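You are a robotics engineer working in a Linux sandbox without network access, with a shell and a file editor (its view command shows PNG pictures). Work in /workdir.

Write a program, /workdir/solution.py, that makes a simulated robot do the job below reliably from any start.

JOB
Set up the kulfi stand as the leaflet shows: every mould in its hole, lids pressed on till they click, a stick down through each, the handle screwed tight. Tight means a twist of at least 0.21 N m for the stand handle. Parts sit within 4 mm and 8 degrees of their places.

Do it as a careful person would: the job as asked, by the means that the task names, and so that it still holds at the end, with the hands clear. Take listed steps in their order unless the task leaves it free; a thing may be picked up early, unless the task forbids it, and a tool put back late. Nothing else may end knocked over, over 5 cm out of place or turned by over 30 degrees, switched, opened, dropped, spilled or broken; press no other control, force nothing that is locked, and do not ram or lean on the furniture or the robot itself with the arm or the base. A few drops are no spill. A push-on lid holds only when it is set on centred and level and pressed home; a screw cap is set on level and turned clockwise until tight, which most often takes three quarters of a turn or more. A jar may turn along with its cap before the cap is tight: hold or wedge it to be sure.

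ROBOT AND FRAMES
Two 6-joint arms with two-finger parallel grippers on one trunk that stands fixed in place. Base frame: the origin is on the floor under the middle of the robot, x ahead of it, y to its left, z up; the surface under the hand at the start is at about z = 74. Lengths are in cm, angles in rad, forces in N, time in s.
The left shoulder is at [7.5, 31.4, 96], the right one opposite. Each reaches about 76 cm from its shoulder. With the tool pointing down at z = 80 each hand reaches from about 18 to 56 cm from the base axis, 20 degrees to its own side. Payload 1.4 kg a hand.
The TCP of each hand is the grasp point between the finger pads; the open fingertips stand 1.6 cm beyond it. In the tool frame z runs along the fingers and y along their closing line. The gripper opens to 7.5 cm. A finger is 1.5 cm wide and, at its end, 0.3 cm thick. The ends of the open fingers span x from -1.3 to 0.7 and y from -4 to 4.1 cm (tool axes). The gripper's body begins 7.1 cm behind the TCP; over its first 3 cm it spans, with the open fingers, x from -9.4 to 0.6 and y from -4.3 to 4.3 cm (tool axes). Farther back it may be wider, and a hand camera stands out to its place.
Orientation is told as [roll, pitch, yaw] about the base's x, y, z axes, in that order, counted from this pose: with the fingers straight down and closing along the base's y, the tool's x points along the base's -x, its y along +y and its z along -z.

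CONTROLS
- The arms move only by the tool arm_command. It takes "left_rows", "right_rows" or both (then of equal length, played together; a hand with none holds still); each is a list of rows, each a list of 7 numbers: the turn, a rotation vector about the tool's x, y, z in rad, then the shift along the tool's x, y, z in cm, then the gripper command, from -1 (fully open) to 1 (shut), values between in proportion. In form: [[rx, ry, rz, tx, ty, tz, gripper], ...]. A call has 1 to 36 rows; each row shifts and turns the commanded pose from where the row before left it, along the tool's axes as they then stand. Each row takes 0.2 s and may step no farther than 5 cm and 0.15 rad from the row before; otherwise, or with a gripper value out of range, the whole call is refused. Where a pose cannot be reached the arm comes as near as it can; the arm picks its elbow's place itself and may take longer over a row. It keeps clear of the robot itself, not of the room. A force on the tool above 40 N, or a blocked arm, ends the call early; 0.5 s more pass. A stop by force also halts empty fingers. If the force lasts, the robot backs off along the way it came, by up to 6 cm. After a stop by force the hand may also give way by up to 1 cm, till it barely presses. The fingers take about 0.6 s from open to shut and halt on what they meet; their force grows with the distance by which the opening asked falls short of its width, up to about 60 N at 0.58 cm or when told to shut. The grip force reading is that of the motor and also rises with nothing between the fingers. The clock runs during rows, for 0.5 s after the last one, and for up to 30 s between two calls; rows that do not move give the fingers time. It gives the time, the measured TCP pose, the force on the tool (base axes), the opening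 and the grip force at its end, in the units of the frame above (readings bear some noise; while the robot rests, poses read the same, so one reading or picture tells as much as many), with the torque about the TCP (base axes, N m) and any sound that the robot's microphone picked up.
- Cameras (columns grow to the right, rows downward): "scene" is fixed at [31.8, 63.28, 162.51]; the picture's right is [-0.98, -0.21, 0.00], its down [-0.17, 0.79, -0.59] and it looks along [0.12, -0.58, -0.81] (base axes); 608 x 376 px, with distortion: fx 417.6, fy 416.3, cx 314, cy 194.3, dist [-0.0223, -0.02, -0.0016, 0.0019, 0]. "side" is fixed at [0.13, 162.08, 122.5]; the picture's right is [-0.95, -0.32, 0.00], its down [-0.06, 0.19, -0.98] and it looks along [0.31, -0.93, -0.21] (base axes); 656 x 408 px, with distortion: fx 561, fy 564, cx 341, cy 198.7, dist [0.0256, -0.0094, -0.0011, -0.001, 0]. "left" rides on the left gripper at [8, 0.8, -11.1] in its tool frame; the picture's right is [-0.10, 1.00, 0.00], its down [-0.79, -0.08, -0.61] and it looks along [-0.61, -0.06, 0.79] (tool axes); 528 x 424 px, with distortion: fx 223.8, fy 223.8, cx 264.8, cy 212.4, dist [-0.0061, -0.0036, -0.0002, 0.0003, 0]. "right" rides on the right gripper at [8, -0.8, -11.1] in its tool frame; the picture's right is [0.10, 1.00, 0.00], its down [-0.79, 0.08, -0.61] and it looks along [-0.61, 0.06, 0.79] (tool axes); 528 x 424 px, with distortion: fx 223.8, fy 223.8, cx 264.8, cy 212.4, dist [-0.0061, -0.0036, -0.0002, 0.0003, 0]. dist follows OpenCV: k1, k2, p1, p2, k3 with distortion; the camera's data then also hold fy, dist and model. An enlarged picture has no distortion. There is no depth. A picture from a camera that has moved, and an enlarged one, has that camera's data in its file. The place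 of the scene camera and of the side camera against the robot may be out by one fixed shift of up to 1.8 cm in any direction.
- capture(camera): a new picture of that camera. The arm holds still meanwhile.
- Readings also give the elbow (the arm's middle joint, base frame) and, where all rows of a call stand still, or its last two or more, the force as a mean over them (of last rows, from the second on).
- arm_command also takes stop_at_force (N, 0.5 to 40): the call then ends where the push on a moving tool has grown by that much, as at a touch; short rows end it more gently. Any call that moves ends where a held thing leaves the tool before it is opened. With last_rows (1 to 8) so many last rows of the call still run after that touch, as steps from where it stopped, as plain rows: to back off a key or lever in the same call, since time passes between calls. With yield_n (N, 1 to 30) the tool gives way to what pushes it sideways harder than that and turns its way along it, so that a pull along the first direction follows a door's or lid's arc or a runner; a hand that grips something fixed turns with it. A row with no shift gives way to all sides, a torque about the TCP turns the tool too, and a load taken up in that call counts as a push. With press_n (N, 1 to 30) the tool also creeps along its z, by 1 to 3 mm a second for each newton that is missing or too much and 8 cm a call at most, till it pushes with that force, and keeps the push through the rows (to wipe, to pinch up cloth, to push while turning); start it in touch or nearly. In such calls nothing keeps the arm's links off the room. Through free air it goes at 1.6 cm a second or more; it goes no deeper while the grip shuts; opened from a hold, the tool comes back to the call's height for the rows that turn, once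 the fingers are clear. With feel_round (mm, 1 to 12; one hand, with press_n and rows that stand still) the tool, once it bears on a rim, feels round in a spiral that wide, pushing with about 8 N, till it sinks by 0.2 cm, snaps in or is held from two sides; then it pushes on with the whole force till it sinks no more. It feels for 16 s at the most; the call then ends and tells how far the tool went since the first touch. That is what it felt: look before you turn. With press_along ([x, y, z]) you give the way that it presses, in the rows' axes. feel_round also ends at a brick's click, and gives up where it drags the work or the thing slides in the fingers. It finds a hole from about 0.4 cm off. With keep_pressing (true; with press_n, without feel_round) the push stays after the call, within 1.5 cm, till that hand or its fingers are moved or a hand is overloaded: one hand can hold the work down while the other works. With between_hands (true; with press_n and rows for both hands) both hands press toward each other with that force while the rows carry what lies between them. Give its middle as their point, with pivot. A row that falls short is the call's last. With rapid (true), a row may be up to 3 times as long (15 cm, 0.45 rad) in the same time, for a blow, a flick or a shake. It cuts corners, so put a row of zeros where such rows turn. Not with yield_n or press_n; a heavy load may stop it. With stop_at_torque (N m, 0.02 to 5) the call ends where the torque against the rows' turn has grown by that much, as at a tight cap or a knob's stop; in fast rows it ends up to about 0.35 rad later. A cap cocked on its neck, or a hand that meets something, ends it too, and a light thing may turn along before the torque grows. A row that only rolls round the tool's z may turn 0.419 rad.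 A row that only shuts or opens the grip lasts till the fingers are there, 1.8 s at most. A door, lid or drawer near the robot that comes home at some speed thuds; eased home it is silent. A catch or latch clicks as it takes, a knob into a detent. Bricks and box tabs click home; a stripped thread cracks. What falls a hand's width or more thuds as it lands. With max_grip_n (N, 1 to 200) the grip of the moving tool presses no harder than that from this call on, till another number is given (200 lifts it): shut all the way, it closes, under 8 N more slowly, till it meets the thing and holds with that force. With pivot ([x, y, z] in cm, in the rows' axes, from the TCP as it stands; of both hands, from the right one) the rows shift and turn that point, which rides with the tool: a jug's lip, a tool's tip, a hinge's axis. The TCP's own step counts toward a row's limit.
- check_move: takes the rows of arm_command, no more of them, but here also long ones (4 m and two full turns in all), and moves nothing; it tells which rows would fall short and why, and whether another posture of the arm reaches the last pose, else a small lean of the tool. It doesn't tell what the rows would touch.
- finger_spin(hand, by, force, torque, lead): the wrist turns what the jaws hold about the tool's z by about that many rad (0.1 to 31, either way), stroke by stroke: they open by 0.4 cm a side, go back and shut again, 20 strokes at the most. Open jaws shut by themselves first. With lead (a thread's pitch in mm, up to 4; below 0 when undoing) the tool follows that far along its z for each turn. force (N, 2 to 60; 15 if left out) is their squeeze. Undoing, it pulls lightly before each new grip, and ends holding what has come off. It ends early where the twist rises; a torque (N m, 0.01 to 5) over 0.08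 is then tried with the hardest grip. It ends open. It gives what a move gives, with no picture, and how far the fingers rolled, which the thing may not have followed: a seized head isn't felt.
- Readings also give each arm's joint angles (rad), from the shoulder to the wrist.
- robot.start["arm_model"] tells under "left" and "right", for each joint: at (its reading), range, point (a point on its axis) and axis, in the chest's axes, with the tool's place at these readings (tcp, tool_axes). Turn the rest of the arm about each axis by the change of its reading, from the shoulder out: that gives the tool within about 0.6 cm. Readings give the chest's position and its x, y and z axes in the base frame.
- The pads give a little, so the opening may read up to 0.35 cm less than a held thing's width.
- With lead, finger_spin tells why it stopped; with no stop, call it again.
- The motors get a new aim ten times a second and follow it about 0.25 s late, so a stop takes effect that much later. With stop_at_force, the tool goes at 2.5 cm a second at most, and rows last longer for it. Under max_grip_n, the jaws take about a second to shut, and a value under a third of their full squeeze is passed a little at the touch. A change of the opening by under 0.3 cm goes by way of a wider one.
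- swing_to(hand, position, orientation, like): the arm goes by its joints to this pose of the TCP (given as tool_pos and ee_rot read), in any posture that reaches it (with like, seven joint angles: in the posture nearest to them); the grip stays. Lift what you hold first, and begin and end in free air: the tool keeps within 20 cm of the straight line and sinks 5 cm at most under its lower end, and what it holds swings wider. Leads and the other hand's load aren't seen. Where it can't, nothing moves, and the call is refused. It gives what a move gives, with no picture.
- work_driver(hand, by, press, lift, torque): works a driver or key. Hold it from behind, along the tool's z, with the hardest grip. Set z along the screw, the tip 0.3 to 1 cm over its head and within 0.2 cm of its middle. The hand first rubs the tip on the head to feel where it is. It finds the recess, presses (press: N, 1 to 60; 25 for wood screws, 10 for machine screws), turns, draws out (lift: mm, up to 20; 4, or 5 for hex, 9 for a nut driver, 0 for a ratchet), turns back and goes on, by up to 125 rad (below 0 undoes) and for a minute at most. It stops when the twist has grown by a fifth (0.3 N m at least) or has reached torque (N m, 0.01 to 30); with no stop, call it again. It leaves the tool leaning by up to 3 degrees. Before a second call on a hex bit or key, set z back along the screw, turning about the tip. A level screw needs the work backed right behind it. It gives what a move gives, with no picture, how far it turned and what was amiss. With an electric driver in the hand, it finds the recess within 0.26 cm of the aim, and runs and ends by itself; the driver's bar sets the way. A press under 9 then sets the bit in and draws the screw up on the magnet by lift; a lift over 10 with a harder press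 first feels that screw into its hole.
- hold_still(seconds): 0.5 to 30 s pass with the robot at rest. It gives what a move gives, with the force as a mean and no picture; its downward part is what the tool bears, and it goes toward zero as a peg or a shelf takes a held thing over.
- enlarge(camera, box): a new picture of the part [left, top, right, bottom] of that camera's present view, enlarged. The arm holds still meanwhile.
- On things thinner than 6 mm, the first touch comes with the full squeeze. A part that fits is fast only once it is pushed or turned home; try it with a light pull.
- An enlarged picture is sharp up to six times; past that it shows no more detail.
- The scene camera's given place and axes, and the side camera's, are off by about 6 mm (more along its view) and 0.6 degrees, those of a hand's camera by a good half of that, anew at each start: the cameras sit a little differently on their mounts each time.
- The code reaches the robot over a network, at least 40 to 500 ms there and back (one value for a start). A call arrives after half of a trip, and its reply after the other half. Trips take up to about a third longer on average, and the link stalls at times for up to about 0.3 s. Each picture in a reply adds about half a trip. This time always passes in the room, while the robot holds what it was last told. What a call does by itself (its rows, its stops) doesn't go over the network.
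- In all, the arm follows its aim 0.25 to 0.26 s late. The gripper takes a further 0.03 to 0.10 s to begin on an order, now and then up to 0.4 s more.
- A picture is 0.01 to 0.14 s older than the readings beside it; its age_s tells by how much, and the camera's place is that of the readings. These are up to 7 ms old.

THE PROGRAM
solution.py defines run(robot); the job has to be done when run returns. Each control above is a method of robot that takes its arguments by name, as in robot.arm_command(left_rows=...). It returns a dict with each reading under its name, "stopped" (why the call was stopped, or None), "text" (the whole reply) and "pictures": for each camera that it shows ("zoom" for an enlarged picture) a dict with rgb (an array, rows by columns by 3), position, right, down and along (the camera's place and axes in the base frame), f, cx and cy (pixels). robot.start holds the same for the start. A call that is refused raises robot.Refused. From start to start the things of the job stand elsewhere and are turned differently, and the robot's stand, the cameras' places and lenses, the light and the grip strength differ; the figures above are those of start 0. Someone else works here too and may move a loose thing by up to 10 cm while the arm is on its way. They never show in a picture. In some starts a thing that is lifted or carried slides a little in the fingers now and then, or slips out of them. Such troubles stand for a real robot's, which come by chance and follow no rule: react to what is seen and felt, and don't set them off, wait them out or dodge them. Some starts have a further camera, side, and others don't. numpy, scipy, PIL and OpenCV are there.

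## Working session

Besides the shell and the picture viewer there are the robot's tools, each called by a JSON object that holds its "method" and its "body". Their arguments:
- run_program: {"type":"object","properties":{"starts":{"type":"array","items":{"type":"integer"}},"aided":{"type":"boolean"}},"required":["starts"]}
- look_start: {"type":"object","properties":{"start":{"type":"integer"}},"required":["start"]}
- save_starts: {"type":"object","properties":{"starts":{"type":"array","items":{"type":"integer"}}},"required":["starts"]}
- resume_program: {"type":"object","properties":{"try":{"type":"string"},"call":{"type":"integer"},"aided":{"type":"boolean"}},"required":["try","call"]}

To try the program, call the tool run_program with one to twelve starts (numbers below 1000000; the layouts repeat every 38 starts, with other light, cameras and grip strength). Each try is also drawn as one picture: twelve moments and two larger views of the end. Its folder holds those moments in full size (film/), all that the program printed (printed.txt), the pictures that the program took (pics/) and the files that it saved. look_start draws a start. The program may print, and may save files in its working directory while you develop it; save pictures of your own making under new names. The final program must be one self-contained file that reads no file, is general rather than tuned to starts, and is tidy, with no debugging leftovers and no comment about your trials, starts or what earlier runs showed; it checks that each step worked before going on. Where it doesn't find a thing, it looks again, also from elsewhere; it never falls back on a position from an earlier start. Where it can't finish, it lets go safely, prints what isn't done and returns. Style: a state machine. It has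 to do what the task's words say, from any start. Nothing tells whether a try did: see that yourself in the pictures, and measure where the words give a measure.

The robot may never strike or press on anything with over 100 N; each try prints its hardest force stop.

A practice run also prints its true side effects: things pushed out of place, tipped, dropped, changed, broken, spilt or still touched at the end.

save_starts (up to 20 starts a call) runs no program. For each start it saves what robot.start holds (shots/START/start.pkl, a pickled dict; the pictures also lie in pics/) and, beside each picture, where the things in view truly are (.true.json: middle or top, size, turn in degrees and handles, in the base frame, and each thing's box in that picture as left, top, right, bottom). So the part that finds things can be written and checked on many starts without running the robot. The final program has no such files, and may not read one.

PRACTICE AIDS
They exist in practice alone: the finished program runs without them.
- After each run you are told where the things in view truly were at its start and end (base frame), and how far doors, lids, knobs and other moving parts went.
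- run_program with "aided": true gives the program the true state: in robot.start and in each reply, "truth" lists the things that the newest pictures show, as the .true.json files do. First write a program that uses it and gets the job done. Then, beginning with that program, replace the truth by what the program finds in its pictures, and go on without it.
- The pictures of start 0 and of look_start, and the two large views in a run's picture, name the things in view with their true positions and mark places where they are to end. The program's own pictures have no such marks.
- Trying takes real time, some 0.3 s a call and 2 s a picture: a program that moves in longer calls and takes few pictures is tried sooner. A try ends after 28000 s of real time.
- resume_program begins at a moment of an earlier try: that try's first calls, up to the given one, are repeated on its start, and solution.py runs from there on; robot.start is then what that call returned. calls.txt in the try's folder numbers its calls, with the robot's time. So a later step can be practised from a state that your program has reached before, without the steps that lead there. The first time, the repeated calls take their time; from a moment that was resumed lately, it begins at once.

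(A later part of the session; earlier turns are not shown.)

```bash
cd /workdir && wc -l src/*.py && cat src/h_job.py
```

```text
  111 src/a_basics.py
  232 src/b_shapes.py
  129 src/c_view.py
  232 src/d_hand.py
  223 src/e_world.py
  167 src/f_eyes.py
  201 src/g_moves.py
  403 src/h_job.py
 1698 total


# ---------------------------------------------------------------- the job

# In the leaflet's order: the part that has the mouths, where they are, how deep the part goes, how true the aim must be.
Fit = namedtuple("Fit", "base mouths depth within")
FITS = {
    "plate": Fit("stand", [UP * STUD_TOP], STUD_TOP - COLLAR_TOP, 0.06),
    "mould": Fit("plate", HOLES + UP * PLATE_TOP, COLLAR_TOP + PLATE_TOP - DISH_FLOOR, 0.2),
    "lid": Fit("mould", [UP * MOULD_TOP], LID_SEAT, 0.1),
    "stick": Fit("lid", [UP * LID_TOP], MOULD_TOP - LID_SEAT + LID_TOP - MOULD_FLOOR, 0.1),
    "handle": Fit("stand", [UP * STUD_TOP], THREAD_START, 0.06),
}
PATIENCE = 6
WOUND_BACK, MOST_STROKES = 1.8, 22
TWIST_AIM, TWIST_ENOUGH = 0.45, 0.32


class Mouth(namedtuple("Mouth", "kind base number")):
    """Where a part of this kind enters its base."""

    @property
    def p(self):
        return self.base.pose.carry(FITS[self.kind].mouths[self.number])

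    @property
    def level(self):
        return self.p[2] - FITS[self.kind].depth

    def miss(self, part):
        """How far to the side the part's axis passes."""
        return length(part.pose.local(self.p)[:2])

    def holds(self, part, level):
        return self.miss(part) < 0.35 and abs(part.p[2] - level) < 0.35 and part.pose.tilt < 0.1


class Job:
    """The state machine: each state does one step, checks it and names the next."""

    def __init__(self, robot):
        self.left, self.right = Hand(robot, "left"), Hand(robot, "right")
        self.left.partner, self.right.partner = self.right, self.left
        self.world = World([self.right, self.left])
        self.refusal = robot.Refused
        self.stand = self.part = self.mouth = self.hand = self.pitches = self.frame = self.watcher = None
        self.failures = self.surveys = self.strokes = 0
        self.origin, self.twist = None, 0.0

    def step(self, state):
        try:
            return getattr(self, state)()
        except (Trouble, self.refusal) as trouble:
            print(f"{state}: {trouble}")
            log('TROUBLE', state, trouble)
            self.failures += 1
            self.left.lead, self.right.lead = np.zeros((2, 6))
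            if isinstance(trouble, Slip):
                self.part.holder = self.part.in_hand = self.hand.load = None
            if self.failures > PATIENCE:
                return "clear_off" if state == "put_back" else "report" if state == "clear_off" else "put_back"
            return "find_stand" if isinstance(trouble, StandMoved) else "recover"

    # -- what is where

    def assembly(self):
        return [self.stand] + [body for body in self.world.bodies if body.mouth]

    def free_mouths(self, kind):
        taken = [body.mouth for body in self.assembly()]
        mouths = [Mouth(kind, base, number) for base in self.assembly() if base.kind == FITS[kind].base
                  for number in range(len(FITS[kind].mouths))]
        return [mouth for mouth in mouths if mouth not in taken]

    def due(self):
        """The kind of part that is to be handled next."""
        return next((kind for kind in FITS if self.free_mouths(kind)), None) if self.stand else "stand"

    def waiting(self, kind):
        return [body for body in self.world.of_kind(kind) if not body.mouth]

    def cruise(self):
        """How high the fingertips must be to bring the present part over the stand."""
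        return max(body.point(body.shape.top)[2] for body in self.assembly()) + self.part.shape.top + 1.0

    def clicked(self):
        return any("snap" in sound or "click" in sound for sound in self.hand.sounds)

    def work_place(self):
        """Between the trays and near their front edge, where both hands reach all holes."""
        corners = [self.world.one(kind).pose.carry(TRAY_SIZES[kind] * np.array([-1, side, 0]))
                   for kind, side in (("wide tray", 1), ("narrow tray", -1))]
        return np.array([np.clip(min(c[0] for c in corners) + 8.0, 37.0, 40.0), np.mean(corners, 0)[1] - 0.8, TABLE])

    # -- looking

    def watch(self, hand):
        """Puts the idle hand where its camera sees the stand from the side."""
        if self.watcher is not hand:
            asides = np.array([15, 25, 35, 45]) * -np.sign(hand.foot[1])
            if not look_from(self.world, hand, self.stand.p, 22.0, 96.0, 40, asides):
                raise Trouble(f"the {hand.side} hand finds no place to watch from")
            self.watcher = hand

    def look(self, hands, points, pivot, guesses, group=(), least=FAINT):
        """New pictures, in which the present part, and the group of things if given, must show."""
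        world = self.world
        views = world.pictures(hands, points)
        before = world.snapshot()
        world.follow(views, self.part, pivot, guesses)
        log('   look', [h.side for h in hands], self.part.kind, '%.2f group %.2f' % (self.part.support, mean_support(group)), ' '.join('%s:%.2f' % (b.kind[:3], b.support) for b in self.world.bodies if b.shown > 8))
        if group and mean_support(group) < FAIR:
            world.restore(before)
            raise StandMoved("the stand is not where it was")
        if self.part.support < least:
            world.restore(before)
            raise Trouble(f"the {self.part.kind} is not where it should be")

    def look_at_stand(self, pivot, guesses):
        """Pictures from both hands, in which the stand and the present part must show."""
        world, group = self.world, self.assembly()
        world.loosen(group, shift=0.05, spin=0.01)
        if self.part.kind in ("lid", "stick"):
            pile = [body for body in group if length(flat(body.p - self.mouth.p)) < 2]
            world.loosen(pile, shift=0.03, lean=0.005)
        points = np.r_[self.mouth.p + drum(-4.0, 1.0, 5.5), self.part.box(0.7)]
        self.look([self.hand, self.hand.partner], points, pivot, guesses, group)

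    # -- states

    def survey(self):
        self.surveys += 1
        if self.surveys > PATIENCE:
            return "clear_off"
        self.watcher = None
        for hand in (self.right, self.left):
            survey(self.world, hand, self.surveys == 1)
        return "choose" if all(self.world.of_kind(kind) for kind in TRAY_SIZES) else "survey"

    def choose(self):
        kind = self.due()
        if kind is None:
            return "reach_knob"
        if not self.waiting(kind):
            return "survey"
        usual = getattr(self, GRASPS[kind].side)
        start = self.stand.p if kind == "stick" else usual.foot
        self.part = min(self.waiting(kind), key=lambda body: length(flat(body.p - start)))
        points = [self.part.point(self.part.shape.top + GRASPS[kind].lift + 2.0)]
        if self.stand:
            self.mouth = max(self.free_mouths(kind), key=lambda mouth: length(flat(mouth.p - usual.foot)))
            points += [at_height(point, self.cruise()) for point in (self.mouth.p, (self.mouth.p + self.part.p) / 2)]
        for self.hand in (usual, usual.partner):
            self.pitches = pitches_for(self.hand, *points)
            if self.pitches:
                log('choose', kind, self.part.p, self.hand.side, np.degrees(self.pitches))
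                return "pick"
        print(f"the {kind} is out of reach")
        return "clear_off"

    def pick(self):
        world, hand, part, grasp = self.world, self.hand, self.part, GRASPS[self.part.kind]
        self.origin, hand.sounds = part.p, []
        if self.stand:
            self.watch(hand.partner)
        hover = UP * (part.shape.top - grasp.height + 2.0)
        frame, pitch = roomy_stance(world, hand, part.point(grasp.height), self.pitches, grasp.opening, [part], grasp.lift + 2.5)
        hand.opening, self.pitches = grasp.opening, [pitch]
        travel(world, hand, frame.moved(hover))
        self.look([hand], part.box(1.5), part.p, [Guess(shift=0.15), Guess(shift=0.7, lean=0.08)], least=FAIR)
        frame = Pose(part.point(grasp.height), frame.R)
        if hand.settle(frame, via=[frame.moved(hover)]) > 0.5:
            raise Trouble(f"the fingers did not get down to the {part.kind}")
        take_hold(world, hand, part)
        hand.go(frame.moved(UP * grasp.lift), step=1.0)
        return "aim" if self.stand else "set_down_stand"

    def set_down_stand(self):
        world, hand, stand, place = self.world, self.hand, self.part, self.work_place()
        R = hand.frame().R
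        hand.go(frame_for(hand, R, place + UP * GRASPS["stand"].lift), step=2.0, rest=1)
        self.look([hand], stand.box(1.0), hand.frame().p, slides(stand, 0.05))
        hand.lead = np.zeros(6)
        hand.go(frame_for(hand, R, place - UP * 0.1), step=0.4, rest=1)
        let_go(world, hand, TABLE)
        self.look([hand], stand.box(1.0), stand.p, [Guess(shift=0.1), Guess(shift=0.8)], least=FAIR)
        log('stand', stand.p, place)
        self.stand, self.failures = stand, 0
        return "choose"

    def aim(self):
        """Brings the load just over its mouth, upright, by what both cameras show."""
        world, hand, part, mouth = self.world, self.hand, self.part, self.mouth
        grasp, fit = GRASPS[part.kind], FITS[part.kind]
        seated = at_height(mouth.p, mouth.level + grasp.height)
        R = roomy_stance(world, hand, seated, self.pitches, grasp.release, [part, mouth.base], self.cruise() - seated[2])[0].R
        travel(world, hand, frame_for(hand, R, mouth.p + UP * (part.shape.top - part.in_hand.inverse().p[2] + 1.0)))
        for look in range(5):
            self.look_at_stand(hand.frame().p, slides(part, 0.03 if look else 0.15))
            log('   aim', part.kind, part.p - mouth.p, 'tilt %.1f' % np.degrees(part.pose.tilt), 'in hand', part.in_hand.inverse().p)
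            self.frame = frame_for(hand, R, mouth.p)
            if look and mouth.miss(part) < 0.45 and part.pose.tilt < 0.03:
                hand.lower(self.frame, 0.25, fit.within)
                return "insert"
            hand.lower(self.frame, 1.1, 0.3)
        raise Trouble(f"the {part.kind} does not come to rest over its place")

    def insert(self):
        hand, part, depth = self.hand, self.part, FITS[self.part.kind].depth
        stages = [(1.2, 0.35, 0.3)] + [(depth + 0.4, depth - 0.45, max(0.4, depth / 9))] * (depth > 1.2)
        for aim, least, step in stages:
            hand.go(self.frame.moved(-UP * aim), step=step, rest=1)
            log('   in', part.kind, round(aim, 2), part.p - self.mouth.p, hand.force)
            if self.mouth.p[2] - part.p[2] < least:
                raise Trouble(f"the {part.kind} has caught on something")
        return "press_home" if part.kind == "lid" else "release"

    def press_home(self):
        hand, q = self.hand, self.hand.q.copy()
        for newtons in (8, 14, 20):
            hand.press(q, newtons)
            log('   press', newtons, self.part.p - self.mouth.p, hand.force)
            if self.clicked():
                hand.press(q, 1.0)
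                return "release"
        raise Trouble("the lid does not click")

    def release(self):
        part, mouth = self.part, self.mouth
        let_go(self.world, self.hand, mouth.level)
        self.look_at_stand(part.p, [Guess(0.1, 0.1, 0.02), Guess(0.5, 0.5, 0.1)])
        log('seated', part.kind, part.p - at_height(mouth.p, mouth.level), 'miss %.2f tilt %.1f' % (mouth.miss(part), np.degrees(part.pose.tilt)))
        if not mouth.holds(part, mouth.level):
            raise Trouble(f"the {part.kind} does not sit in its place")
        part.mouth, self.failures = mouth, 0
        return "choose"

    def knob(self):
        """The left hand's frame on the handle's knob, with the wrist wound back for a stroke."""
        return self.left.stance(self.part.point(KNOB_FOOT + 0.2), 0.0, WOUND_BACK)

    def reach_knob(self):
        self.hand, self.part = self.left, self.world.one("handle")
        self.mouth = self.part.mouth
        self.watch(self.right)
        self.hand.opening = GRASPS["handle"].opening
        travel(self.world, self.hand, self.knob().moved(UP * 3.4))
        return "screw"

    def screw(self):
        """One stroke. The hand pushes down meanwhile, so that the table keeps the stand from turning along."""
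        hand, handle, grasp = self.hand, self.part, GRASPS["handle"]
        self.strokes += 1
        if self.strokes > MOST_STROKES:
            return "clear_off"
        self.world.loosen(self.assembly(), shift=0.15, spin=0.04)
        self.look_at_stand(handle.p, [Guess(0.03, 0.1, 0.006)])
        gap = handle.p[2] - self.world.one("plate").point(HUB_TOP)[2]
        if hand.settle(self.knob()) > 0.5:
            raise Trouble("the fingers did not get down to the knob")
        hand.grip(0.0, 50)
        if abs(hand.width - grasp.width) > 0.5:
            raise Trouble("the fingers did not close on the knob")
        start, end = hand.q[5], hand.limits[5, 0] + 0.35
        hand.press(hand.q, 15 if self.strokes > 1 else 4)
        reply = hand.roll(start - end, 0.4 if gap > 0.25 else 0.15, stop_at_torque=0.15)
        log('stroke', self.strokes, 'gap %.2f' % gap, hand.q[5].round(2), hand.width, hand.force, hand.torque)
        if reply["stopped"] or hand.torque[2] > 0.2:
            self.twist = self.draw_tight(end - 0.15)
        hand.play([hand.reading], step=0.8)
        hand.grip(grasp.opening)
        if self.twist >= TWIST_ENOUGH:
            withdraw(hand, 5.0)
            return "check"
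        hand.roll(hand.q[5] - start, 0.41)
        return "screw"

    def draw_tight(self, end):
        """Turns on in small steps under a hard push, and gives the twist that the thread has borne."""
        hand, twists = self.hand, [0.0]
        hand.press(hand.q, 26)
        while len(twists) < 14 and hand.q[5] > end and twists[-1] < TWIST_AIM:
            hand.roll(0.05, 0.03)
            twists.append(hand.torque[2])
            log('   tight', hand.q[5].round(3), hand.force, hand.torque)
            if len(twists) > 4 and max(twists) < 0.13:
                break
        return twists[-1]

    def check(self):
        """Looks the finished stand over, with both hands clear of it."""
        world, group = self.world, self.assembly()
        self.watch(self.left)
        world.loosen(group, shift=0.2, spin=0.05)
        world.loosen([self.part], rise=0.1)
        views = world.pictures([self.left, self.right], self.stand.p + drum(0, 17, 9.5))
        world.fit(views)
        if mean_support(group) < SEEN:
            regain(world, views, group, 3.0)
        for part in group[1:]:
            level = world.one("plate").point(HUB_TOP)[2] if part.kind == "handle" else part.mouth.level
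            log('final', part.kind, 'miss %.2f dz %.2f tilt %.1f support %.2f (%d)' % (part.mouth.miss(part), part.p[2] - level, np.degrees(part.pose.tilt), part.support, part.shown))
            if part.shown > 20 and part.support < FAINT or not part.mouth.holds(part, level):
                print(f"not sure that a {part.kind} sits in its place")
        print(f"the stand is set up; the handle bore a twist of {self.twist:.2f} N m")
        return "done"

    def free_hand(self):
        """Brings the working hand up and clear, and open unless it carries something."""
        hand = self.hand
        hand.play([hand.reading], step=0.8)
        if hand.load:
            withdraw(hand, max(self.mouth.p[2] + 2.0 - self.part.p[2], 0.0) if self.mouth else 0.0)
        else:
            hand.grip(max(hand.opening, GRASPS[self.part.kind].release) if hand.width > 0.2 else 0.0)
            withdraw(hand, 4.0)

    def find_stand(self):
        world, hand = self.world, self.hand.partner
        self.free_hand()
        self.watcher = None
        for aside in np.roll([0, 20, -20], self.failures - 1):
            if look_from(world, hand, self.stand.p, 20.0, 99.0, 25, [aside]):
                if regain(world, world.pictures([hand]), self.assembly(), 12.0):
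                    break
        self.watch(hand)
        return "recover"

    def recover(self):
        """Goes on with a load that is still held; otherwise has the part looked for."""
        hand, part = self.hand, self.part
        if hand is None or part is None:
            return "survey"
        self.free_hand()
        if hand.load:
            return "aim" if self.stand else "set_down_stand"
        if part.mouth or part is self.stand:
            return "choose"
        return "inspect" if self.stand and part in self.world.bodies and length(flat(part.p - self.mouth.p)) < 4 else "search"

    def inspect(self):
        """Sees whether a part that was lost over its place has dropped into it."""
        world, part, mouth = self.world, self.part, self.mouth
        before = world.snapshot()
        part.pose = Pose(at_height(mouth.p, mouth.level), turn_onto(part.pose.axis, UP) @ part.pose.R)
        world.forget(part.slot, doubt_of(part.kind, 0.15))
        views = world.pictures([self.hand, self.hand.partner], mouth.p + drum(-4.0, 5.0, 7.0))
        rises = np.arange(0.0, FITS[part.kind].depth + 0.5, 0.8)
        world.follow(views, part, part.p, [Guess(0.2, 0.35, 0.06, -rise) for rise in rises])
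        log('inspect', part.kind, part.p - at_height(mouth.p, mouth.level), part.support, np.degrees(part.pose.tilt))
        if part.support < SEEN:
            world.restore(before)
            return "search"
        if part.kind == "lid" and not self.clicked() or not mouth.holds(part, mouth.level):
            return "pick"
        part.mouth = mouth
        return "choose"

    def search(self):
        """Looks for the part where it stood and where it was lost."""
        world, hand, part = self.world, self.hand, self.part
        if part in world.bodies:
            world.bodies.remove(part)
        for place in (self.origin, part.p)[:1 + (length(flat(part.p - self.origin)) > 6)]:
            for aside in np.roll([0, 25, -25], self.failures - 1):
                if len(world.of_kind(part.kind)) < TRAITS[part.kind].count \
                        and look_from(world, hand, place, 14.0, 96.0, 18, [aside]):
                    view, = world.pictures([hand])
                    world.fit([view])
                    discover(world, view, part.kind, place, 13.0)
        return "choose"

    def put_back(self):
        """Sets a load that could not be placed down where it came from."""
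        world, hand = self.world, self.hand
        if hand:
            self.free_hand()
        if hand and hand.load:
            frame = frame_for(hand, hand.stance(self.origin, self.pitches[0]).R, self.origin)
            travel(world, hand, frame.moved(UP * GRASPS[hand.load.kind].lift))
            hand.go(frame, step=0.5, rest=1)
            let_go(world, hand, self.origin[2])
        return "clear_off"

    def clear_off(self):
        self.failures = PATIENCE
        for hand in (self.left, self.right):
            hand.grip(0.0 if hand.load else max(hand.opening, 5.0))
            point, pitch, _ = LOOKOUTS[hand.side][0]
            travel(self.world, hand, hand.stance(point, np.radians(pitch)))
        return "report"

    def report(self):
        left = [f"{TRAITS[kind].count - sum(body.mouth is not None for body in self.world.of_kind(kind))} {kind}"
                for kind in FITS]
        print("not done: the handle is not tight; still to be placed:", ", ".join(left))
        return "done"


def run(robot):
    job, state = Job(robot), "survey"
    while state != "done":
        state = job.step(state)
```

```bash
cd /workdir && cat src/g_moves.py
```

```text
# ---------------------------------------------------------------- handling

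# height: of the fingertips on a standing part; middle and bite: where a fallen one is held, and how far past its axis.
Grasp = namedtuple("Grasp", "side height middle bite width opening release force lift")
GRASPS = {
    "stand": Grasp("left", 5.9, 6.7, 0.8, 0.8, 3.0, 3.0, 40, 3.6),
    "plate": Grasp("right", 0.62, 1.25, 0.65, 2.4, 4.6, 4.6, 40, 3.0),
    "mould": Grasp("left", 6.7, 7.7, 0.9, 4.4, 6.2, 5.6, 20, 2.0),
    "lid": Grasp("right", 0.4, 1.0, 0.6, 5.0, 6.4, 5.8, 30, 2.0),
    "stick": Grasp("left", 10.6, 9.0, 0.15, 0.55, 2.4, 2.4, 20, 3.8),
    "handle": Grasp("right", 7.3, 8.5, 0.9, 2.9, 5.0, 5.0, 40, 3.2),
}
SIDEWAYS, FLATTEST = np.radians([48, 73])


def hand_points(hand, opening):
    """Points on the outside and the lower edges of both fingers, the palm and the camera, in the hand's frame."""
    depth, across, side, outward = grid(np.arange(0, 8.5, 0.6), np.linspace(0, 1, 9), [-1, 1], [0, 0.5, 1]).T
    x = (0.6 + 0.09 * depth) * (1 - across) - (0.5 + 1.08 * depth) * across
    y = side * (opening / 2 + outward * np.interp(depth, [0, 3, 8.2], [0.25, 0.68, 2.7]))
    palm = grid(np.arange(-9.4, 1.0, 0.8), np.arange(-4.5, 5.0, 0.9), [-8.2])
    wrist = grid([-9.4, 1.2], np.arange(-4.5, 5.0, 1.5), np.arange(-20, -9, 1.5))
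    camera = hand.tips.inverse().carry(grid(*[np.linspace(-2.6, 2.6, 5)] * 2, [-3.0, 0.3]))
    return np.r_[np.c_[x, y, -depth][(outward == 1) | (across % 1 == 0)], palm, wrist, camera]


def room_for(world, points, ignore):
    """How much room these points have; the fingertips may just touch what the things stand on."""
    return min(world.clearance(points, ignore), (points[:, 2] - world.floor_at(points)).min() + 0.5)


def roomiest(world, hand, options, opening, ignore, lift):
    """Of these pairs of a cost and a frame, the frame that leaves the hand most room and is in reach also when lifted."""
    points = hand_points(hand, opening)
    rated = [(cost - min(room_for(world, frame.carry(points), ignore), 1.0), frame) for cost, frame in options]
    for cost, frame in sorted(rated, key=lambda option: option[0]):
        if hand.reaches(frame, frame.moved(UP * lift)):
            log('   stance', round(cost, 2), hand.joints(frame), round(room_for(world, frame.carry(points), ignore), 2))
            return frame
    raise Trouble(f"the {hand.side} hand cannot reach {options[0][1].p.round(1)}")


def pitches_for(hand, *points):
    """The least leans at which the fingers reach all these points."""
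    pitches = [pitch for pitch in np.radians(np.arange(14, 48, 3))
               if hand.reaches(*(hand.stance(point + unit(flat(point - hand.foot)), pitch) for point in points))]
    return pitches[:7:2]


def skyline(world, hand, way):
    """How high the fingertips must be in these frames to pass, even with a load that has slid down in them."""
    corners = np.concatenate([body.pose.carry(solid) for body in world.bodies if body is not hand.load
                              for solid in body.shape.solids] + [np.zeros((1, 3))])
    outline, heights = hand_points(hand, max(hand.width, hand.opening))[::3], []
    for frame in way:
        points = np.r_[outline @ frame.R.T, drum(0, 0, 6.0)]
        if hand.load:
            pose, top, radius = Pose(R=frame.R) @ hand.load.in_hand, hand.load.shape.top, TRAITS[hand.load.kind].radius
            slide = top - 0.5 - hand.load.in_hand.inverse().p[2]
            points = np.r_[points, pose.carry(np.r_[drum(-slide, top, radius), drum(-slide, top, radius / 2)])]
        near = cdist(points[:, :2] + frame.p[:2], corners[:, :2]) < 2.9
        tops = np.where(near, np.maximum(corners[:, 2], TABLE + TRAY_HEIGHT), TABLE + TRAY_HEIGHT).max(1)
        heights.append((tops - points[:, 2]).max() + 1.5)
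    return np.array(heights)


def travel(world, hand, frame):
    """Goes to the frame by the arm's joints, in an arch over all that stands between."""
    hand.lead = np.zeros(6)
    way = [hand.frame(q) for q in np.linspace(hand.q, hand.joints(hand.within_reach(frame)), 25)]
    levels = np.maximum(skyline(world, hand, way), [other.p[2] for other in way])
    corners, stride = [0], int(np.clip(9 / np.abs(hand.joints(way[-1]) - hand.q).max(), 3, 24))
    while corners[-1] < len(way) - 1:
        ahead = np.arange(1, len(way) - corners[-1])
        slopes = (levels[corners[-1] + ahead] - levels[corners[-1]]) / ahead + 1e-6 * ahead
        reach = min(1 + np.argmax(slopes), stride)
        levels[corners[-1] + reach] = levels[corners[-1]] + reach * slopes.max()
        corners.append(corners[-1] + reach)
    frames = [Pose(at_height(way[i].p, levels[i]), way[i].R) for i in corners]
    frames = frames[int(levels[0] < way[0].p[2] + 0.1):] + [frame] * int(levels[-1] > frame.p[2] + 0.1)
    steps = [2.0 if other is frame else 3.5 for other in frames]
    hand.go(*map(hand.within_reach, frames), rest=2, step=steps, turn=0.14)


def look_from(world, hand, point, back, height, pitch, asides):
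    """Puts the open hand where its camera sees this point, from the first side that it reaches."""
    hand.opening = OPEN
    for aside in np.radians(asides):
        azimuth = bearing(point - hand.foot) + aside
        place = at_height(point - back * heading(azimuth), height)
        frame = hand.stance(place, np.radians(pitch), azimuth - bearing(place - hand.foot))
        if hand.reaches(frame):
            travel(world, hand, frame)
            return True
    return False


def park(world, hand):
    hand.opening = 0.0 if hand.load else OPEN
    travel(world, hand, hand.stance(hand.foot * [0, 1.1, 0] + [26, 0, 100], np.radians(24)))


def frame_for(hand, R, place, axis=UP):
    """The hand's frame, near orientation R, that has its load's foot at this place and its axis this way."""
    R = turn_onto(R @ hand.load.in_hand.axis, axis) @ R
    return Pose(place - R @ hand.load.in_hand.p, R)


def hold_on(part, roll, lean, flip):
    """A frame astride a fallen part: rolled round its axis from straight above, and at the angle lean to that axis."""
    grasp, down = GRASPS[part.kind], bearing(-UP @ part.pose.R)
    R = part.pose.R @ turn_by(UP * (down + roll)) @ turn_by([0, -lean, 0]) @ TOOL_DOWN @ turn_by(UP * flip)
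    return Pose(part.point(grasp.middle) + grasp.bite * R[:, 2], R)


def best_hold(world, part):
    """The hand, the part's pose and the hold with which a fallen part is best taken up."""
    poses = [part.pose] + [part.pose @ Pose(UP * STICK_TOP, TOOL_DOWN)] * (part.kind == "stick")
    leans = [15, 30, 45] + [55, 62, 70, 90, 105, 120] * (part.kind in LYING)
    options = []
    for pose in poses:
        for hold in np.radians(grid(np.arange(-180, 180, 12), leans, [0, 180])):
            frame = hold_on(Body(part.kind, pose), *hold)
            cost = hold[1] + 2 * abs(frame.R[2, 1]) + 2 * (hold[1] > FLATTEST) + 0.05 * hold[2]
            options += [(cost + 0.02 * length(frame.p - hand.foot), hand, pose, hold, frame) for hand in world.hands
                        if frame.axis[2] < -0.7 and frame.p[1] * np.sign(hand.foot[1]) > -18]
    for least in (0.6, 0.25):
        for _, hand, pose, hold, frame in sorted(options, key=lambda option: option[0]):
            points = frame.carry(hand_points(hand, GRASPS[part.kind].opening))
            if world.clearance(np.r_[points, points + UP * 3], [part]) > least and room_for(world, points, [part]) > 0.25 \
                    and hand.reaches(frame, frame.moved(UP * 5)):
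                return hand, pose, hold
    raise Trouble(f"no hand gets at the fallen {part.kind}")


def berth(world, hand):
    """A free place for the load and the hand's frame there: upright if the hold allows, else lying nearer and turned."""
    load, options = hand.load, []
    upright = load.kind != "stick" and load.lean < FLATTEST
    for spot in grid(np.arange(34, 55, 2.5), np.sign(hand.foot[1]) * np.arange(-8, 46, 2.5), [0.0]):
        spot[2] = world.floor_at(spot)
        reach = TRAITS[load.kind].radius if upright else load.shape.top / 2
        around = spot + np.concatenate([drum(0.5, 2.5, radius) for radius in np.arange(0.1, reach + 3.5, 1.1)])
        if spot[2] > TABLE + 2 or np.ptp(world.floor_at(spot + drum(0, 0, reach + 1))) or world.clearance(around, [load]) < 0.5:
            continue
        for angle in np.radians(np.arange(-180, 180, 15)):
            R = turn_by(UP * (bearing(spot - hand.foot) + angle))
            if upright:
                pose, cost = Pose(spot, R), 0.5 * abs(angle) + 0.02 * length(spot - load.p)
                frame = frame_for(hand, R @ TOOL_DOWN, pose.p)
            else:
                pose, cost = Pose(spot, R) @ LYING[load.kind], abs(abs(angle) - 1.9) + 0.06 * length(spot - hand.foot)
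                turn = turn_by(UP * (bearing(pose.axis) - bearing(load.pose.axis)))
                frame = frame_for(hand, turn @ hand.frame().R, pose.p, pose.axis)
            options.append((cost, pose, frame))
    points = hand_points(hand, GRASPS[load.kind].release)
    for _, pose, frame in sorted(options, key=lambda option: option[0]):
        there = frame.carry(points)
        if world.clearance(there, [load]) > 1.0 and room_for(world, there, [load]) > (1.0 if upright else 0.2) \
                and hand.reaches(frame, frame.moved(UP * 6)):
            return pose, frame
    raise Trouble(f"there is no room to set the {load.kind} down")


def take_hold(world, hand, body):
    """Shuts the fingers on the body and notes how it sits in them."""
    grasp = GRASPS[body.kind]
    hand.grip(0.0, grasp.force)
    log('   grip', body.kind, hand.width, hand.reply[hand.side + '_grip_force'])
    if abs(hand.width - grasp.width + 0.1) > min(0.42, grasp.width / 2):
        hand.grip(grasp.opening)
        raise Trouble(f"the fingers did not close on the {body.kind} as they should")
    in_hand = hand.frame().inverse() @ body.pose
    body.in_hand = in_hand.moved([0, -in_hand.carry(UP * grasp.height)[1], 0])
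    body.holder, hand.load, hand.held_width = hand, body, hand.width
    hand.read(hand.reading)
    world.forget(body.slot, [0.02] * 3 + [0.002, 0.002, 0.05])
    world.loosen([body], shift=0.12, rise=0.1, lean=0.025, pivot=hand.frame().p)


def let_go(world, hand, pose):
    """Opens the fingers and draws them clear of the load, which should come to rest at this pose."""
    body = hand.load
    body.holder = body.in_hand = hand.load = None
    hand.grip(GRASPS[body.kind].release)
    body.pose = pose
    world.forget(body.slot, doubt_of(body.kind, 0.15))
    if body.kind in ("stand", "plate"):
        hand.lead = np.zeros(6)
    withdraw(hand, max(body.box()[:, 2].max() - hand.frame().p[2], 0.0) + 2.5)


def withdraw(hand, height):
    hand.go(hand.within_reach(hand.frame().moved(UP * height)), step=1.5, rest=1)


def slides(load, leeway):
    """Guesses of how a load sits in the fingers: nearly as it did, far from that, or slid down in them."""
    hold = load.shape.top - load.in_hand.inverse().p[2]
    return [Guess(leeway, leeway, 0.2 * leeway), Guess(0.6, 0.6, 0.12)] + [
        Guess(0.25, 0.35, 0.05, slide) for slide in np.arange(0.8, hold + 0.3, 0.8)]
```

```bash
cd /workdir && cat src/a_basics.py src/b_shapes.py
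```

```text
"""Sets up the kulfi stand: plate, moulds, lids, sticks, handle.

The outlines of the parts are fitted to the hand cameras' pictures. The same fit
finds how far each arm truly is from its readings. A state machine goes through
the leaflet's steps and checks each before the next. Lengths in cm, angles in rad.
"""
from collections import namedtuple

import cv2
import numpy as np
from scipy.spatial import ConvexHull
from scipy.spatial.distance import cdist
from scipy.spatial.transform import Rotation

UP = np.array([0.0, 0.0, 1.0])
TOOL_DOWN = np.diag([-1.0, 1.0, -1.0])
TABLE = 74.0


class Trouble(Exception):
    """A step did not work out."""


class StandMoved(Trouble):
    """The stand does not show where it was."""


class Slip(Trouble):
    """A load has left the fingers."""


# ---------------------------------------------------------------- geometry

def unit(v):
    return v / np.maximum(np.linalg.norm(v, axis=-1, keepdims=True), 1e-9)


def length(v):
    return float(np.linalg.norm(v))


def flat(v):
    return np.asarray(v, float) * [1, 1, 0]


def at_height(point, z):
    return np.array([point[0], point[1], z])


def heading(angle):
    return np.stack([np.cos(angle), np.sin(angle), 0 * angle], -1)


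def bearing(v):
    return float(np.arctan2(v[1], v[0]))


def turn_by(vector):
    return cv2.Rodrigues(np.asarray(vector, float))[0]


def turn_of(matrix):
    return Rotation.from_matrix(matrix).as_rotvec()


def turn_onto(a, b):
    """The shortest turn that takes direction a to direction b."""
    axis = np.cross(a, b)
    return turn_by(unit(axis) * np.arctan2(length(axis), np.dot(a, b)))


def grid(*axes):
    return np.stack(np.meshgrid(*axes, indexing="ij"), -1).reshape(-1, len(axes))


class Pose:
    def __init__(self, p=(0, 0, 0), R=None):
        self.p = np.array(p, float)
        self.R = np.eye(3) if R is None else np.array(R, float)

    def __matmul__(self, other):
        return Pose(self.p + self.R @ other.p, self.R @ other.R)

    def inverse(self):
        return Pose(-self.R.T @ self.p, self.R.T)

    def carry(self, points):
        return np.asarray(points, float) @ self.R.T + self.p

    def local(self, points):
        return (np.asarray(points, float) - self.p) @ self.R

    def moved(self, shift, turn=(0, 0, 0)):
        return Pose(self.p + shift, turn_by(turn) @ self.R)

    def turned(self, turn, pivot):
        R = turn_by(turn)
        return Pose(pivot + R @ (self.p - pivot), R @ self.R)

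    def gap_to(self, other):
        return np.r_[other.p - self.p, turn_of(other.R @ self.R.T)]

    @property
    def axis(self):
        return self.R[:, 2]

    @property
    def tilt(self):
        return float(np.arccos(np.clip(self.R[2, 2], -1, 1)))


# ---------------------------------------------------------------- the parts' shapes

# How an edge looks, in the channels grey, green and warm: inside minus outside.
BRIGHT, DARK, GREEN, WARM, ANY = np.array(
    [[1, 0, 0], [-1, 0, 0], [0, 1, 0], [0, 0, 1], [0, 0, 0]], np.float32)

TRAY_HEIGHT = 1.2
RIM_RADIUS, COLLAR_TOP, STUD_TOP, DISH_FLOOR = 8.6, 5.3, 8.2, 0.3
PLATE_TOP, HUB_RADIUS, HUB_TOP, HOLE_CIRCLE, HOLE_RADIUS = 0.16, 1.2, 1.6, 6.0, 1.98
MOULD_FOOT, MOULD_RADIUS, MOULD_FLOOR, MOULD_TOP = 1.35, 2.2, 0.2, 8.8
LID_RADIUS, LID_SEAT, LID_DECK, TUBE_RADIUS, LID_TOP = 2.5, 1.0, 1.2, 0.7, 2.0
STICK_RADIUS, STICK_TOP = 0.275, 13.0
THREAD_START, KNOB_RADIUS, KNOB_FOOT, HANDLE_TOP = 0.57, 1.5, 7.8, 9.6
TRAY_SIZES = {"wide tray": 15.5, "narrow tray": 13.06}
RACK, RACK_AT = (1.52, 12.1, 2.95), (9.55, 0, TRAY_HEIGHT)
HOLES = HOLE_CIRCLE * heading(np.arange(6) * np.pi / 3)
OPEN = 7.5


def spread(span, step, least=3):
    count = int(np.clip(span / step, least, 160))
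    return (np.arange(count) + 0.5) / count


class Edge:
    """trace(eye, step) gives points on the edge, its direction and its outward side."""

    def __init__(self, look, weight):
        self.look, self.weight = look, weight


class Ring(Edge):
    def __init__(self, z, radius, look, weight=1.0, half=None, centre=(0, 0, 0)):
        super().__init__(look, weight)
        self.centre, self.radius, self.half = at_height(centre, z), radius, half

    def trace(self, eye, step):
        out = heading(2 * np.pi * spread(2 * np.pi * self.radius, step, 12))
        points = self.centre + self.radius * out
        facing = np.sum(out * (eye - points), 1) * (eye[2] - self.centre[2])
        keep = {None: facing == facing, "far": facing < 0, "near": facing > 0}[self.half]
        return points[keep], np.cross(UP, out[keep]), out[keep]


class Flanks(Edge):
    def __init__(self, z0, z1, r0, r1, look, weight=1.0):
        super().__init__(look, weight)
        self.z0, self.z1, self.r0, self.slope = z0, z1, r0, (r1 - r0) / (z1 - z0)

    def trace(self, eye, step):
        cosine = (self.r0 + self.slope * (eye[2] - self.z0)) / max(length(eye[:2]), 1e-6)
        if abs(cosine) > 0.95:
            return (np.zeros((0, 3)),) * 3
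        span = self.z1 - self.z0
        rise = span * spread(span * length(eye[:2]) / length(eye), step, 2)
        out = heading(bearing(eye) + np.repeat([-1, 1], len(rise)) * np.arccos(cosine))
        rise = np.tile(rise, 2)[:, None]
        return out * (self.r0 + self.slope * rise) + UP * (self.z0 + rise), unit(out * self.slope + UP), out


class Line(Edge):
    def __init__(self, a, b, out, look, weight=1.0, half=None):
        super().__init__(look, weight)
        self.a, self.b, self.out, self.half = np.array(a, float), np.array(b, float), np.array(out, float), half

    def trace(self, eye, step):
        if self.half and (self.out @ (eye - self.a) > 0) != (self.half == "near"):
            return (np.zeros((0, 3)),) * 3
        points = self.a + spread(length(self.b - self.a), step)[:, None] * (self.b - self.a)
        return points, np.tile(unit(self.b - self.a), (len(points), 1)), np.tile(self.out, (len(points), 1))


def box_edges(hx, hy, height, look, weight, near_weight, centre=(0, 0, 0)):
    edges = []
    for out, reach, width in (((1, 0, 0), hx, hy), ((-1, 0, 0), hx, hy), ((0, 1, 0), hy, hx), ((0, -1, 0), hy, hx)):
        middle, along = np.multiply(out, reach) + centre, np.cross(UP, out) * (width - 0.4)
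        edges.append(Line(middle - along + UP * height, middle + along + UP * height, out, look, weight, "far"))
        edges.append(Line(middle - along, middle + along, out, look, near_weight, "near"))
    return edges


def drum(z0, z1, r0, r1=None):
    rim = heading(np.arange(16) * np.pi / 8)
    return np.r_[rim * r0 + UP * z0, rim * (r1 or r0) + UP * z1]


def block(xs, ys, zs):
    return grid(xs, ys, zs).astype(float)


class Shape:
    """Edges to look for, and convex solids that hide what lies behind them."""

    def __init__(self, edges=(), solids=()):
        self.edges, self.solids = list(edges), list(solids)
        self.faces = [np.unique(ConvexHull(s).equations.round(5), axis=0) for s in self.solids]
        corners = np.concatenate(self.solids) if self.solids else np.zeros((1, 3))
        self.middle, self.top = (corners.min(0) + corners.max(0)) / 2, corners[:, 2].max()
        self.reach = float(np.linalg.norm(corners - self.middle, axis=1).max())


def finger_shape(side):
    """One finger, from the middle of its tip's inner edge, in tool axes."""
    tip = [(0.55, 0, 0), (-0.5, 0, 0), (0.6, 0.25, 0), (-0.5, 0.25, 0)]
    knee = [(0.9, 0, -3.0), (-3.2, 0.1, -3.0), (0.9, 0.68, -3.0), (-3.2, 0.68, -3.0)]
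    root = [(1.15, 0.3, -8.2), (-9.4, 0.3, -8.2), (1.15, 2.7, -8.2), (-9.4, 2.7, -8.2)]
    return Shape(solids=[np.array(a + b) * [1, side, 1] for a, b in ((tip, knee), (knee, root))])


def open_jaws_shape():
    outer = [(0.79, 0.154, -0.113), (0.883, 0.63, -3.076), (1.041, 1.888, -6.387)]
    inner = [(0.492, 0.008, 0.0), (-0.492, 0.006, 0.0), (-1.747, 0.002, -1.44), (-4.028, 0.15, -4.031)]
    edges = []
    for side in (-1, 1):
        for corners, out in ((outer, side), (inner, -side)):
            corners = (np.array(corners) + [0, OPEN / 2, 0]) * [1, side, 1]
            edges += [Line(a, b, (0, out, 0), DARK) for a, b in zip(corners, corners[1:])]
        edges.append(Line((0.58, side * (OPEN / 2 + 0.02), 0), (0.58, side * (OPEN / 2 + 0.1), 0), UP, DARK, 4.0))
    return Shape(edges)


def mould_radius(z):
    return MOULD_FOOT + (MOULD_RADIUS - MOULD_FOOT) * z / MOULD_TOP


def tray_edges(kind):
    return box_edges(TRAY_SIZES[kind], TRAY_SIZES[kind], 1.0, DARK, 0.6, 0.2)


SHAPES = {
    "stand": Shape(
        [Ring(0.9, 8.5, ANY, 0.15, "far"), Ring(0.9, 8.5, ANY, 0.15, "near"),
         Flanks(0.7, 4.6, 0.7, 0.7, ANY), Ring(COLLAR_TOP, 1.5, ANY, 0.5),
         Flanks(COLLAR_TOP + 0.2, STUD_TOP - 0.2, 0.4, 0.4, ANY), Ring(STUD_TOP, 0.36, ANY, 0.5, "far")],
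        [drum(0, 4.8, 0.7), drum(4.8, COLLAR_TOP, 1.5), drum(COLLAR_TOP, STUD_TOP, 0.4)]),
    "plate": Shape(
        [Ring(PLATE_TOP, RIM_RADIUS, ANY, 1.0, "far"), Ring(PLATE_TOP / 2, RIM_RADIUS, ANY, 0.5, "near"),
         Ring(HUB_TOP, 0.44, DARK), Flanks(0.3, HUB_TOP - 0.1, HUB_RADIUS, HUB_RADIUS, ANY, 0.5)]
        + [Ring(PLATE_TOP, HOLE_RADIUS, ANY, 1.0, "near", hole) for hole in HOLES]
        + [Ring(PLATE_TOP / 2, HOLE_RADIUS, ANY, 0.5, "far", hole) for hole in HOLES],
        [drum(0, PLATE_TOP, RIM_RADIUS), drum(PLATE_TOP, HUB_TOP, HUB_RADIUS)]),
    "mould": Shape(
        [Ring(MOULD_TOP, MOULD_RADIUS - 0.02, ANY),
         Flanks(0.3, 8.5, mould_radius(0.3), mould_radius(8.5), ANY), Ring(0.05, MOULD_FOOT, ANY, 0.3, "near")],
        [drum(0, MOULD_TOP, MOULD_FOOT, MOULD_RADIUS)]),
    "lid": Shape(
        [Ring(LID_DECK - 0.03, LID_RADIUS, GREEN, 1.0, "far"), Ring(0, LID_RADIUS, GREEN, 1.0, "near"),
         Flanks(0.1, LID_DECK - 0.1, LID_RADIUS, LID_RADIUS, GREEN), Ring(LID_TOP, 0.45, DARK, 0.5)],
        [drum(0, LID_DECK, LID_RADIUS), drum(LID_DECK, LID_TOP, TUBE_RADIUS)]),
    "stick": Shape(
        [Flanks(0.15, STICK_TOP - 0.15, STICK_RADIUS, STICK_RADIUS, WARM),
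         Ring(STICK_TOP, STICK_RADIUS - 0.03, WARM, 1.0, "far"), Ring(0, STICK_RADIUS - 0.03, WARM, 1.0, "near")],
        [drum(0, STICK_TOP, STICK_RADIUS)]),
    "handle": Shape(
        [Flanks(0.1, 1.6, 1.0, 1.0, ANY), Ring(0, 1.0, ANY, 0.5, "near"), Flanks(2.6, KNOB_FOOT, 0.48, 0.48, ANY),
         Flanks(KNOB_FOOT + 0.3, HANDLE_TOP - 0.3, 1.45, 1.45, DARK, 0.7),
         Ring(HANDLE_TOP, 1.4, DARK, 0.7, "far"), Ring(KNOB_FOOT, 1.4, DARK, 0.5, "near")],
        [drum(0, 1.9, 1.0), drum(1.9, KNOB_FOOT, 0.48), drum(KNOB_FOOT, HANDLE_TOP, KNOB_RADIUS)]),
    "wide tray": Shape(tray_edges("wide tray")),
    "narrow tray": Shape(
        tray_edges("narrow tray")[2:] + box_edges(*RACK, WARM, 0.5, 0.2, RACK_AT),
        [block((-RACK[0], RACK[0]), np.linspace(-RACK[1], RACK[1], 9), (0, RACK[2])) + RACK_AT]),
    "finger-": finger_shape(-1),
    "finger+": finger_shape(1),
    "palm": Shape(solids=[block((-9.4, 1.2), (-4.6, 4.6), (-22, -7.9))]),
    "open jaws": open_jaws_shape(),
}


Traits = namedtuple("Traits", "count radius spins")
TRAITS = {
    "wide tray": Traits(1, 0.0, np.radians([-12, -6, 0, 6, 12])),
    "narrow tray": Traits(1, 0.0, np.radians([-12, -6, 0, 6, 12])),
    "stand": Traits(1, RIM_RADIUS, [0.0]),
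    "plate": Traits(1, RIM_RADIUS, np.radians(np.arange(0, 60, 10))),
    "mould": Traits(6, MOULD_RADIUS, [0.0]),
    "lid": Traits(6, LID_RADIUS, [0.0]),
    "stick": Traits(6, STICK_RADIUS, [0.0]),
    "handle": Traits(1, KNOB_RADIUS, [0.0]),
}


def lying(span, foot, slope):
    """A long part's pose against the spot under its middle, when it lies on its side."""
    R = turn_by([0, np.pi / 2 - slope, 0])
    return Pose(UP * foot - flat(R[:, 2]) * span / 2, R)


LYING = {"mould": lying(MOULD_TOP, MOULD_FOOT, 0.096), "stick": lying(STICK_TOP, STICK_RADIUS, 0.0),
         "handle": lying(HANDLE_TOP, 1.0, 0.055)}


class Body:
    """A thing whose pose is known; the origin is the middle of its foot."""

    def __init__(self, kind, pose):
        self.kind, self.shape, self.pose = kind, SHAPES[kind], pose
        self.holder = None
        self.in_hand = None
        self.mouth = None
        self.slot = None
        self.support = 0.0
        self.shown = 0

    @property
    def p(self):
        return self.pose.p

    @property
    def fallen(self):
        return self.pose.tilt > 0.17

    @property
    def lean(self):
        """The angle between the fingers that hold it and its axis."""
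        return np.pi - self.in_hand.tilt

    def point(self, z):
        return self.pose.carry(UP * z)

    def box(self, margin=0.0):
        """Points that enclose it."""
        reach = TRAITS[self.kind].radius + margin
        return self.pose.carry(drum(-margin, self.shape.top + margin, reach))

    def upright_at(self, place):
        return Pose(place, turn_onto(self.pose.axis, UP) @ self.pose.R)

    def nudge(self, change):
        self.pose = self.pose.moved(change[:3], change[3:])
```

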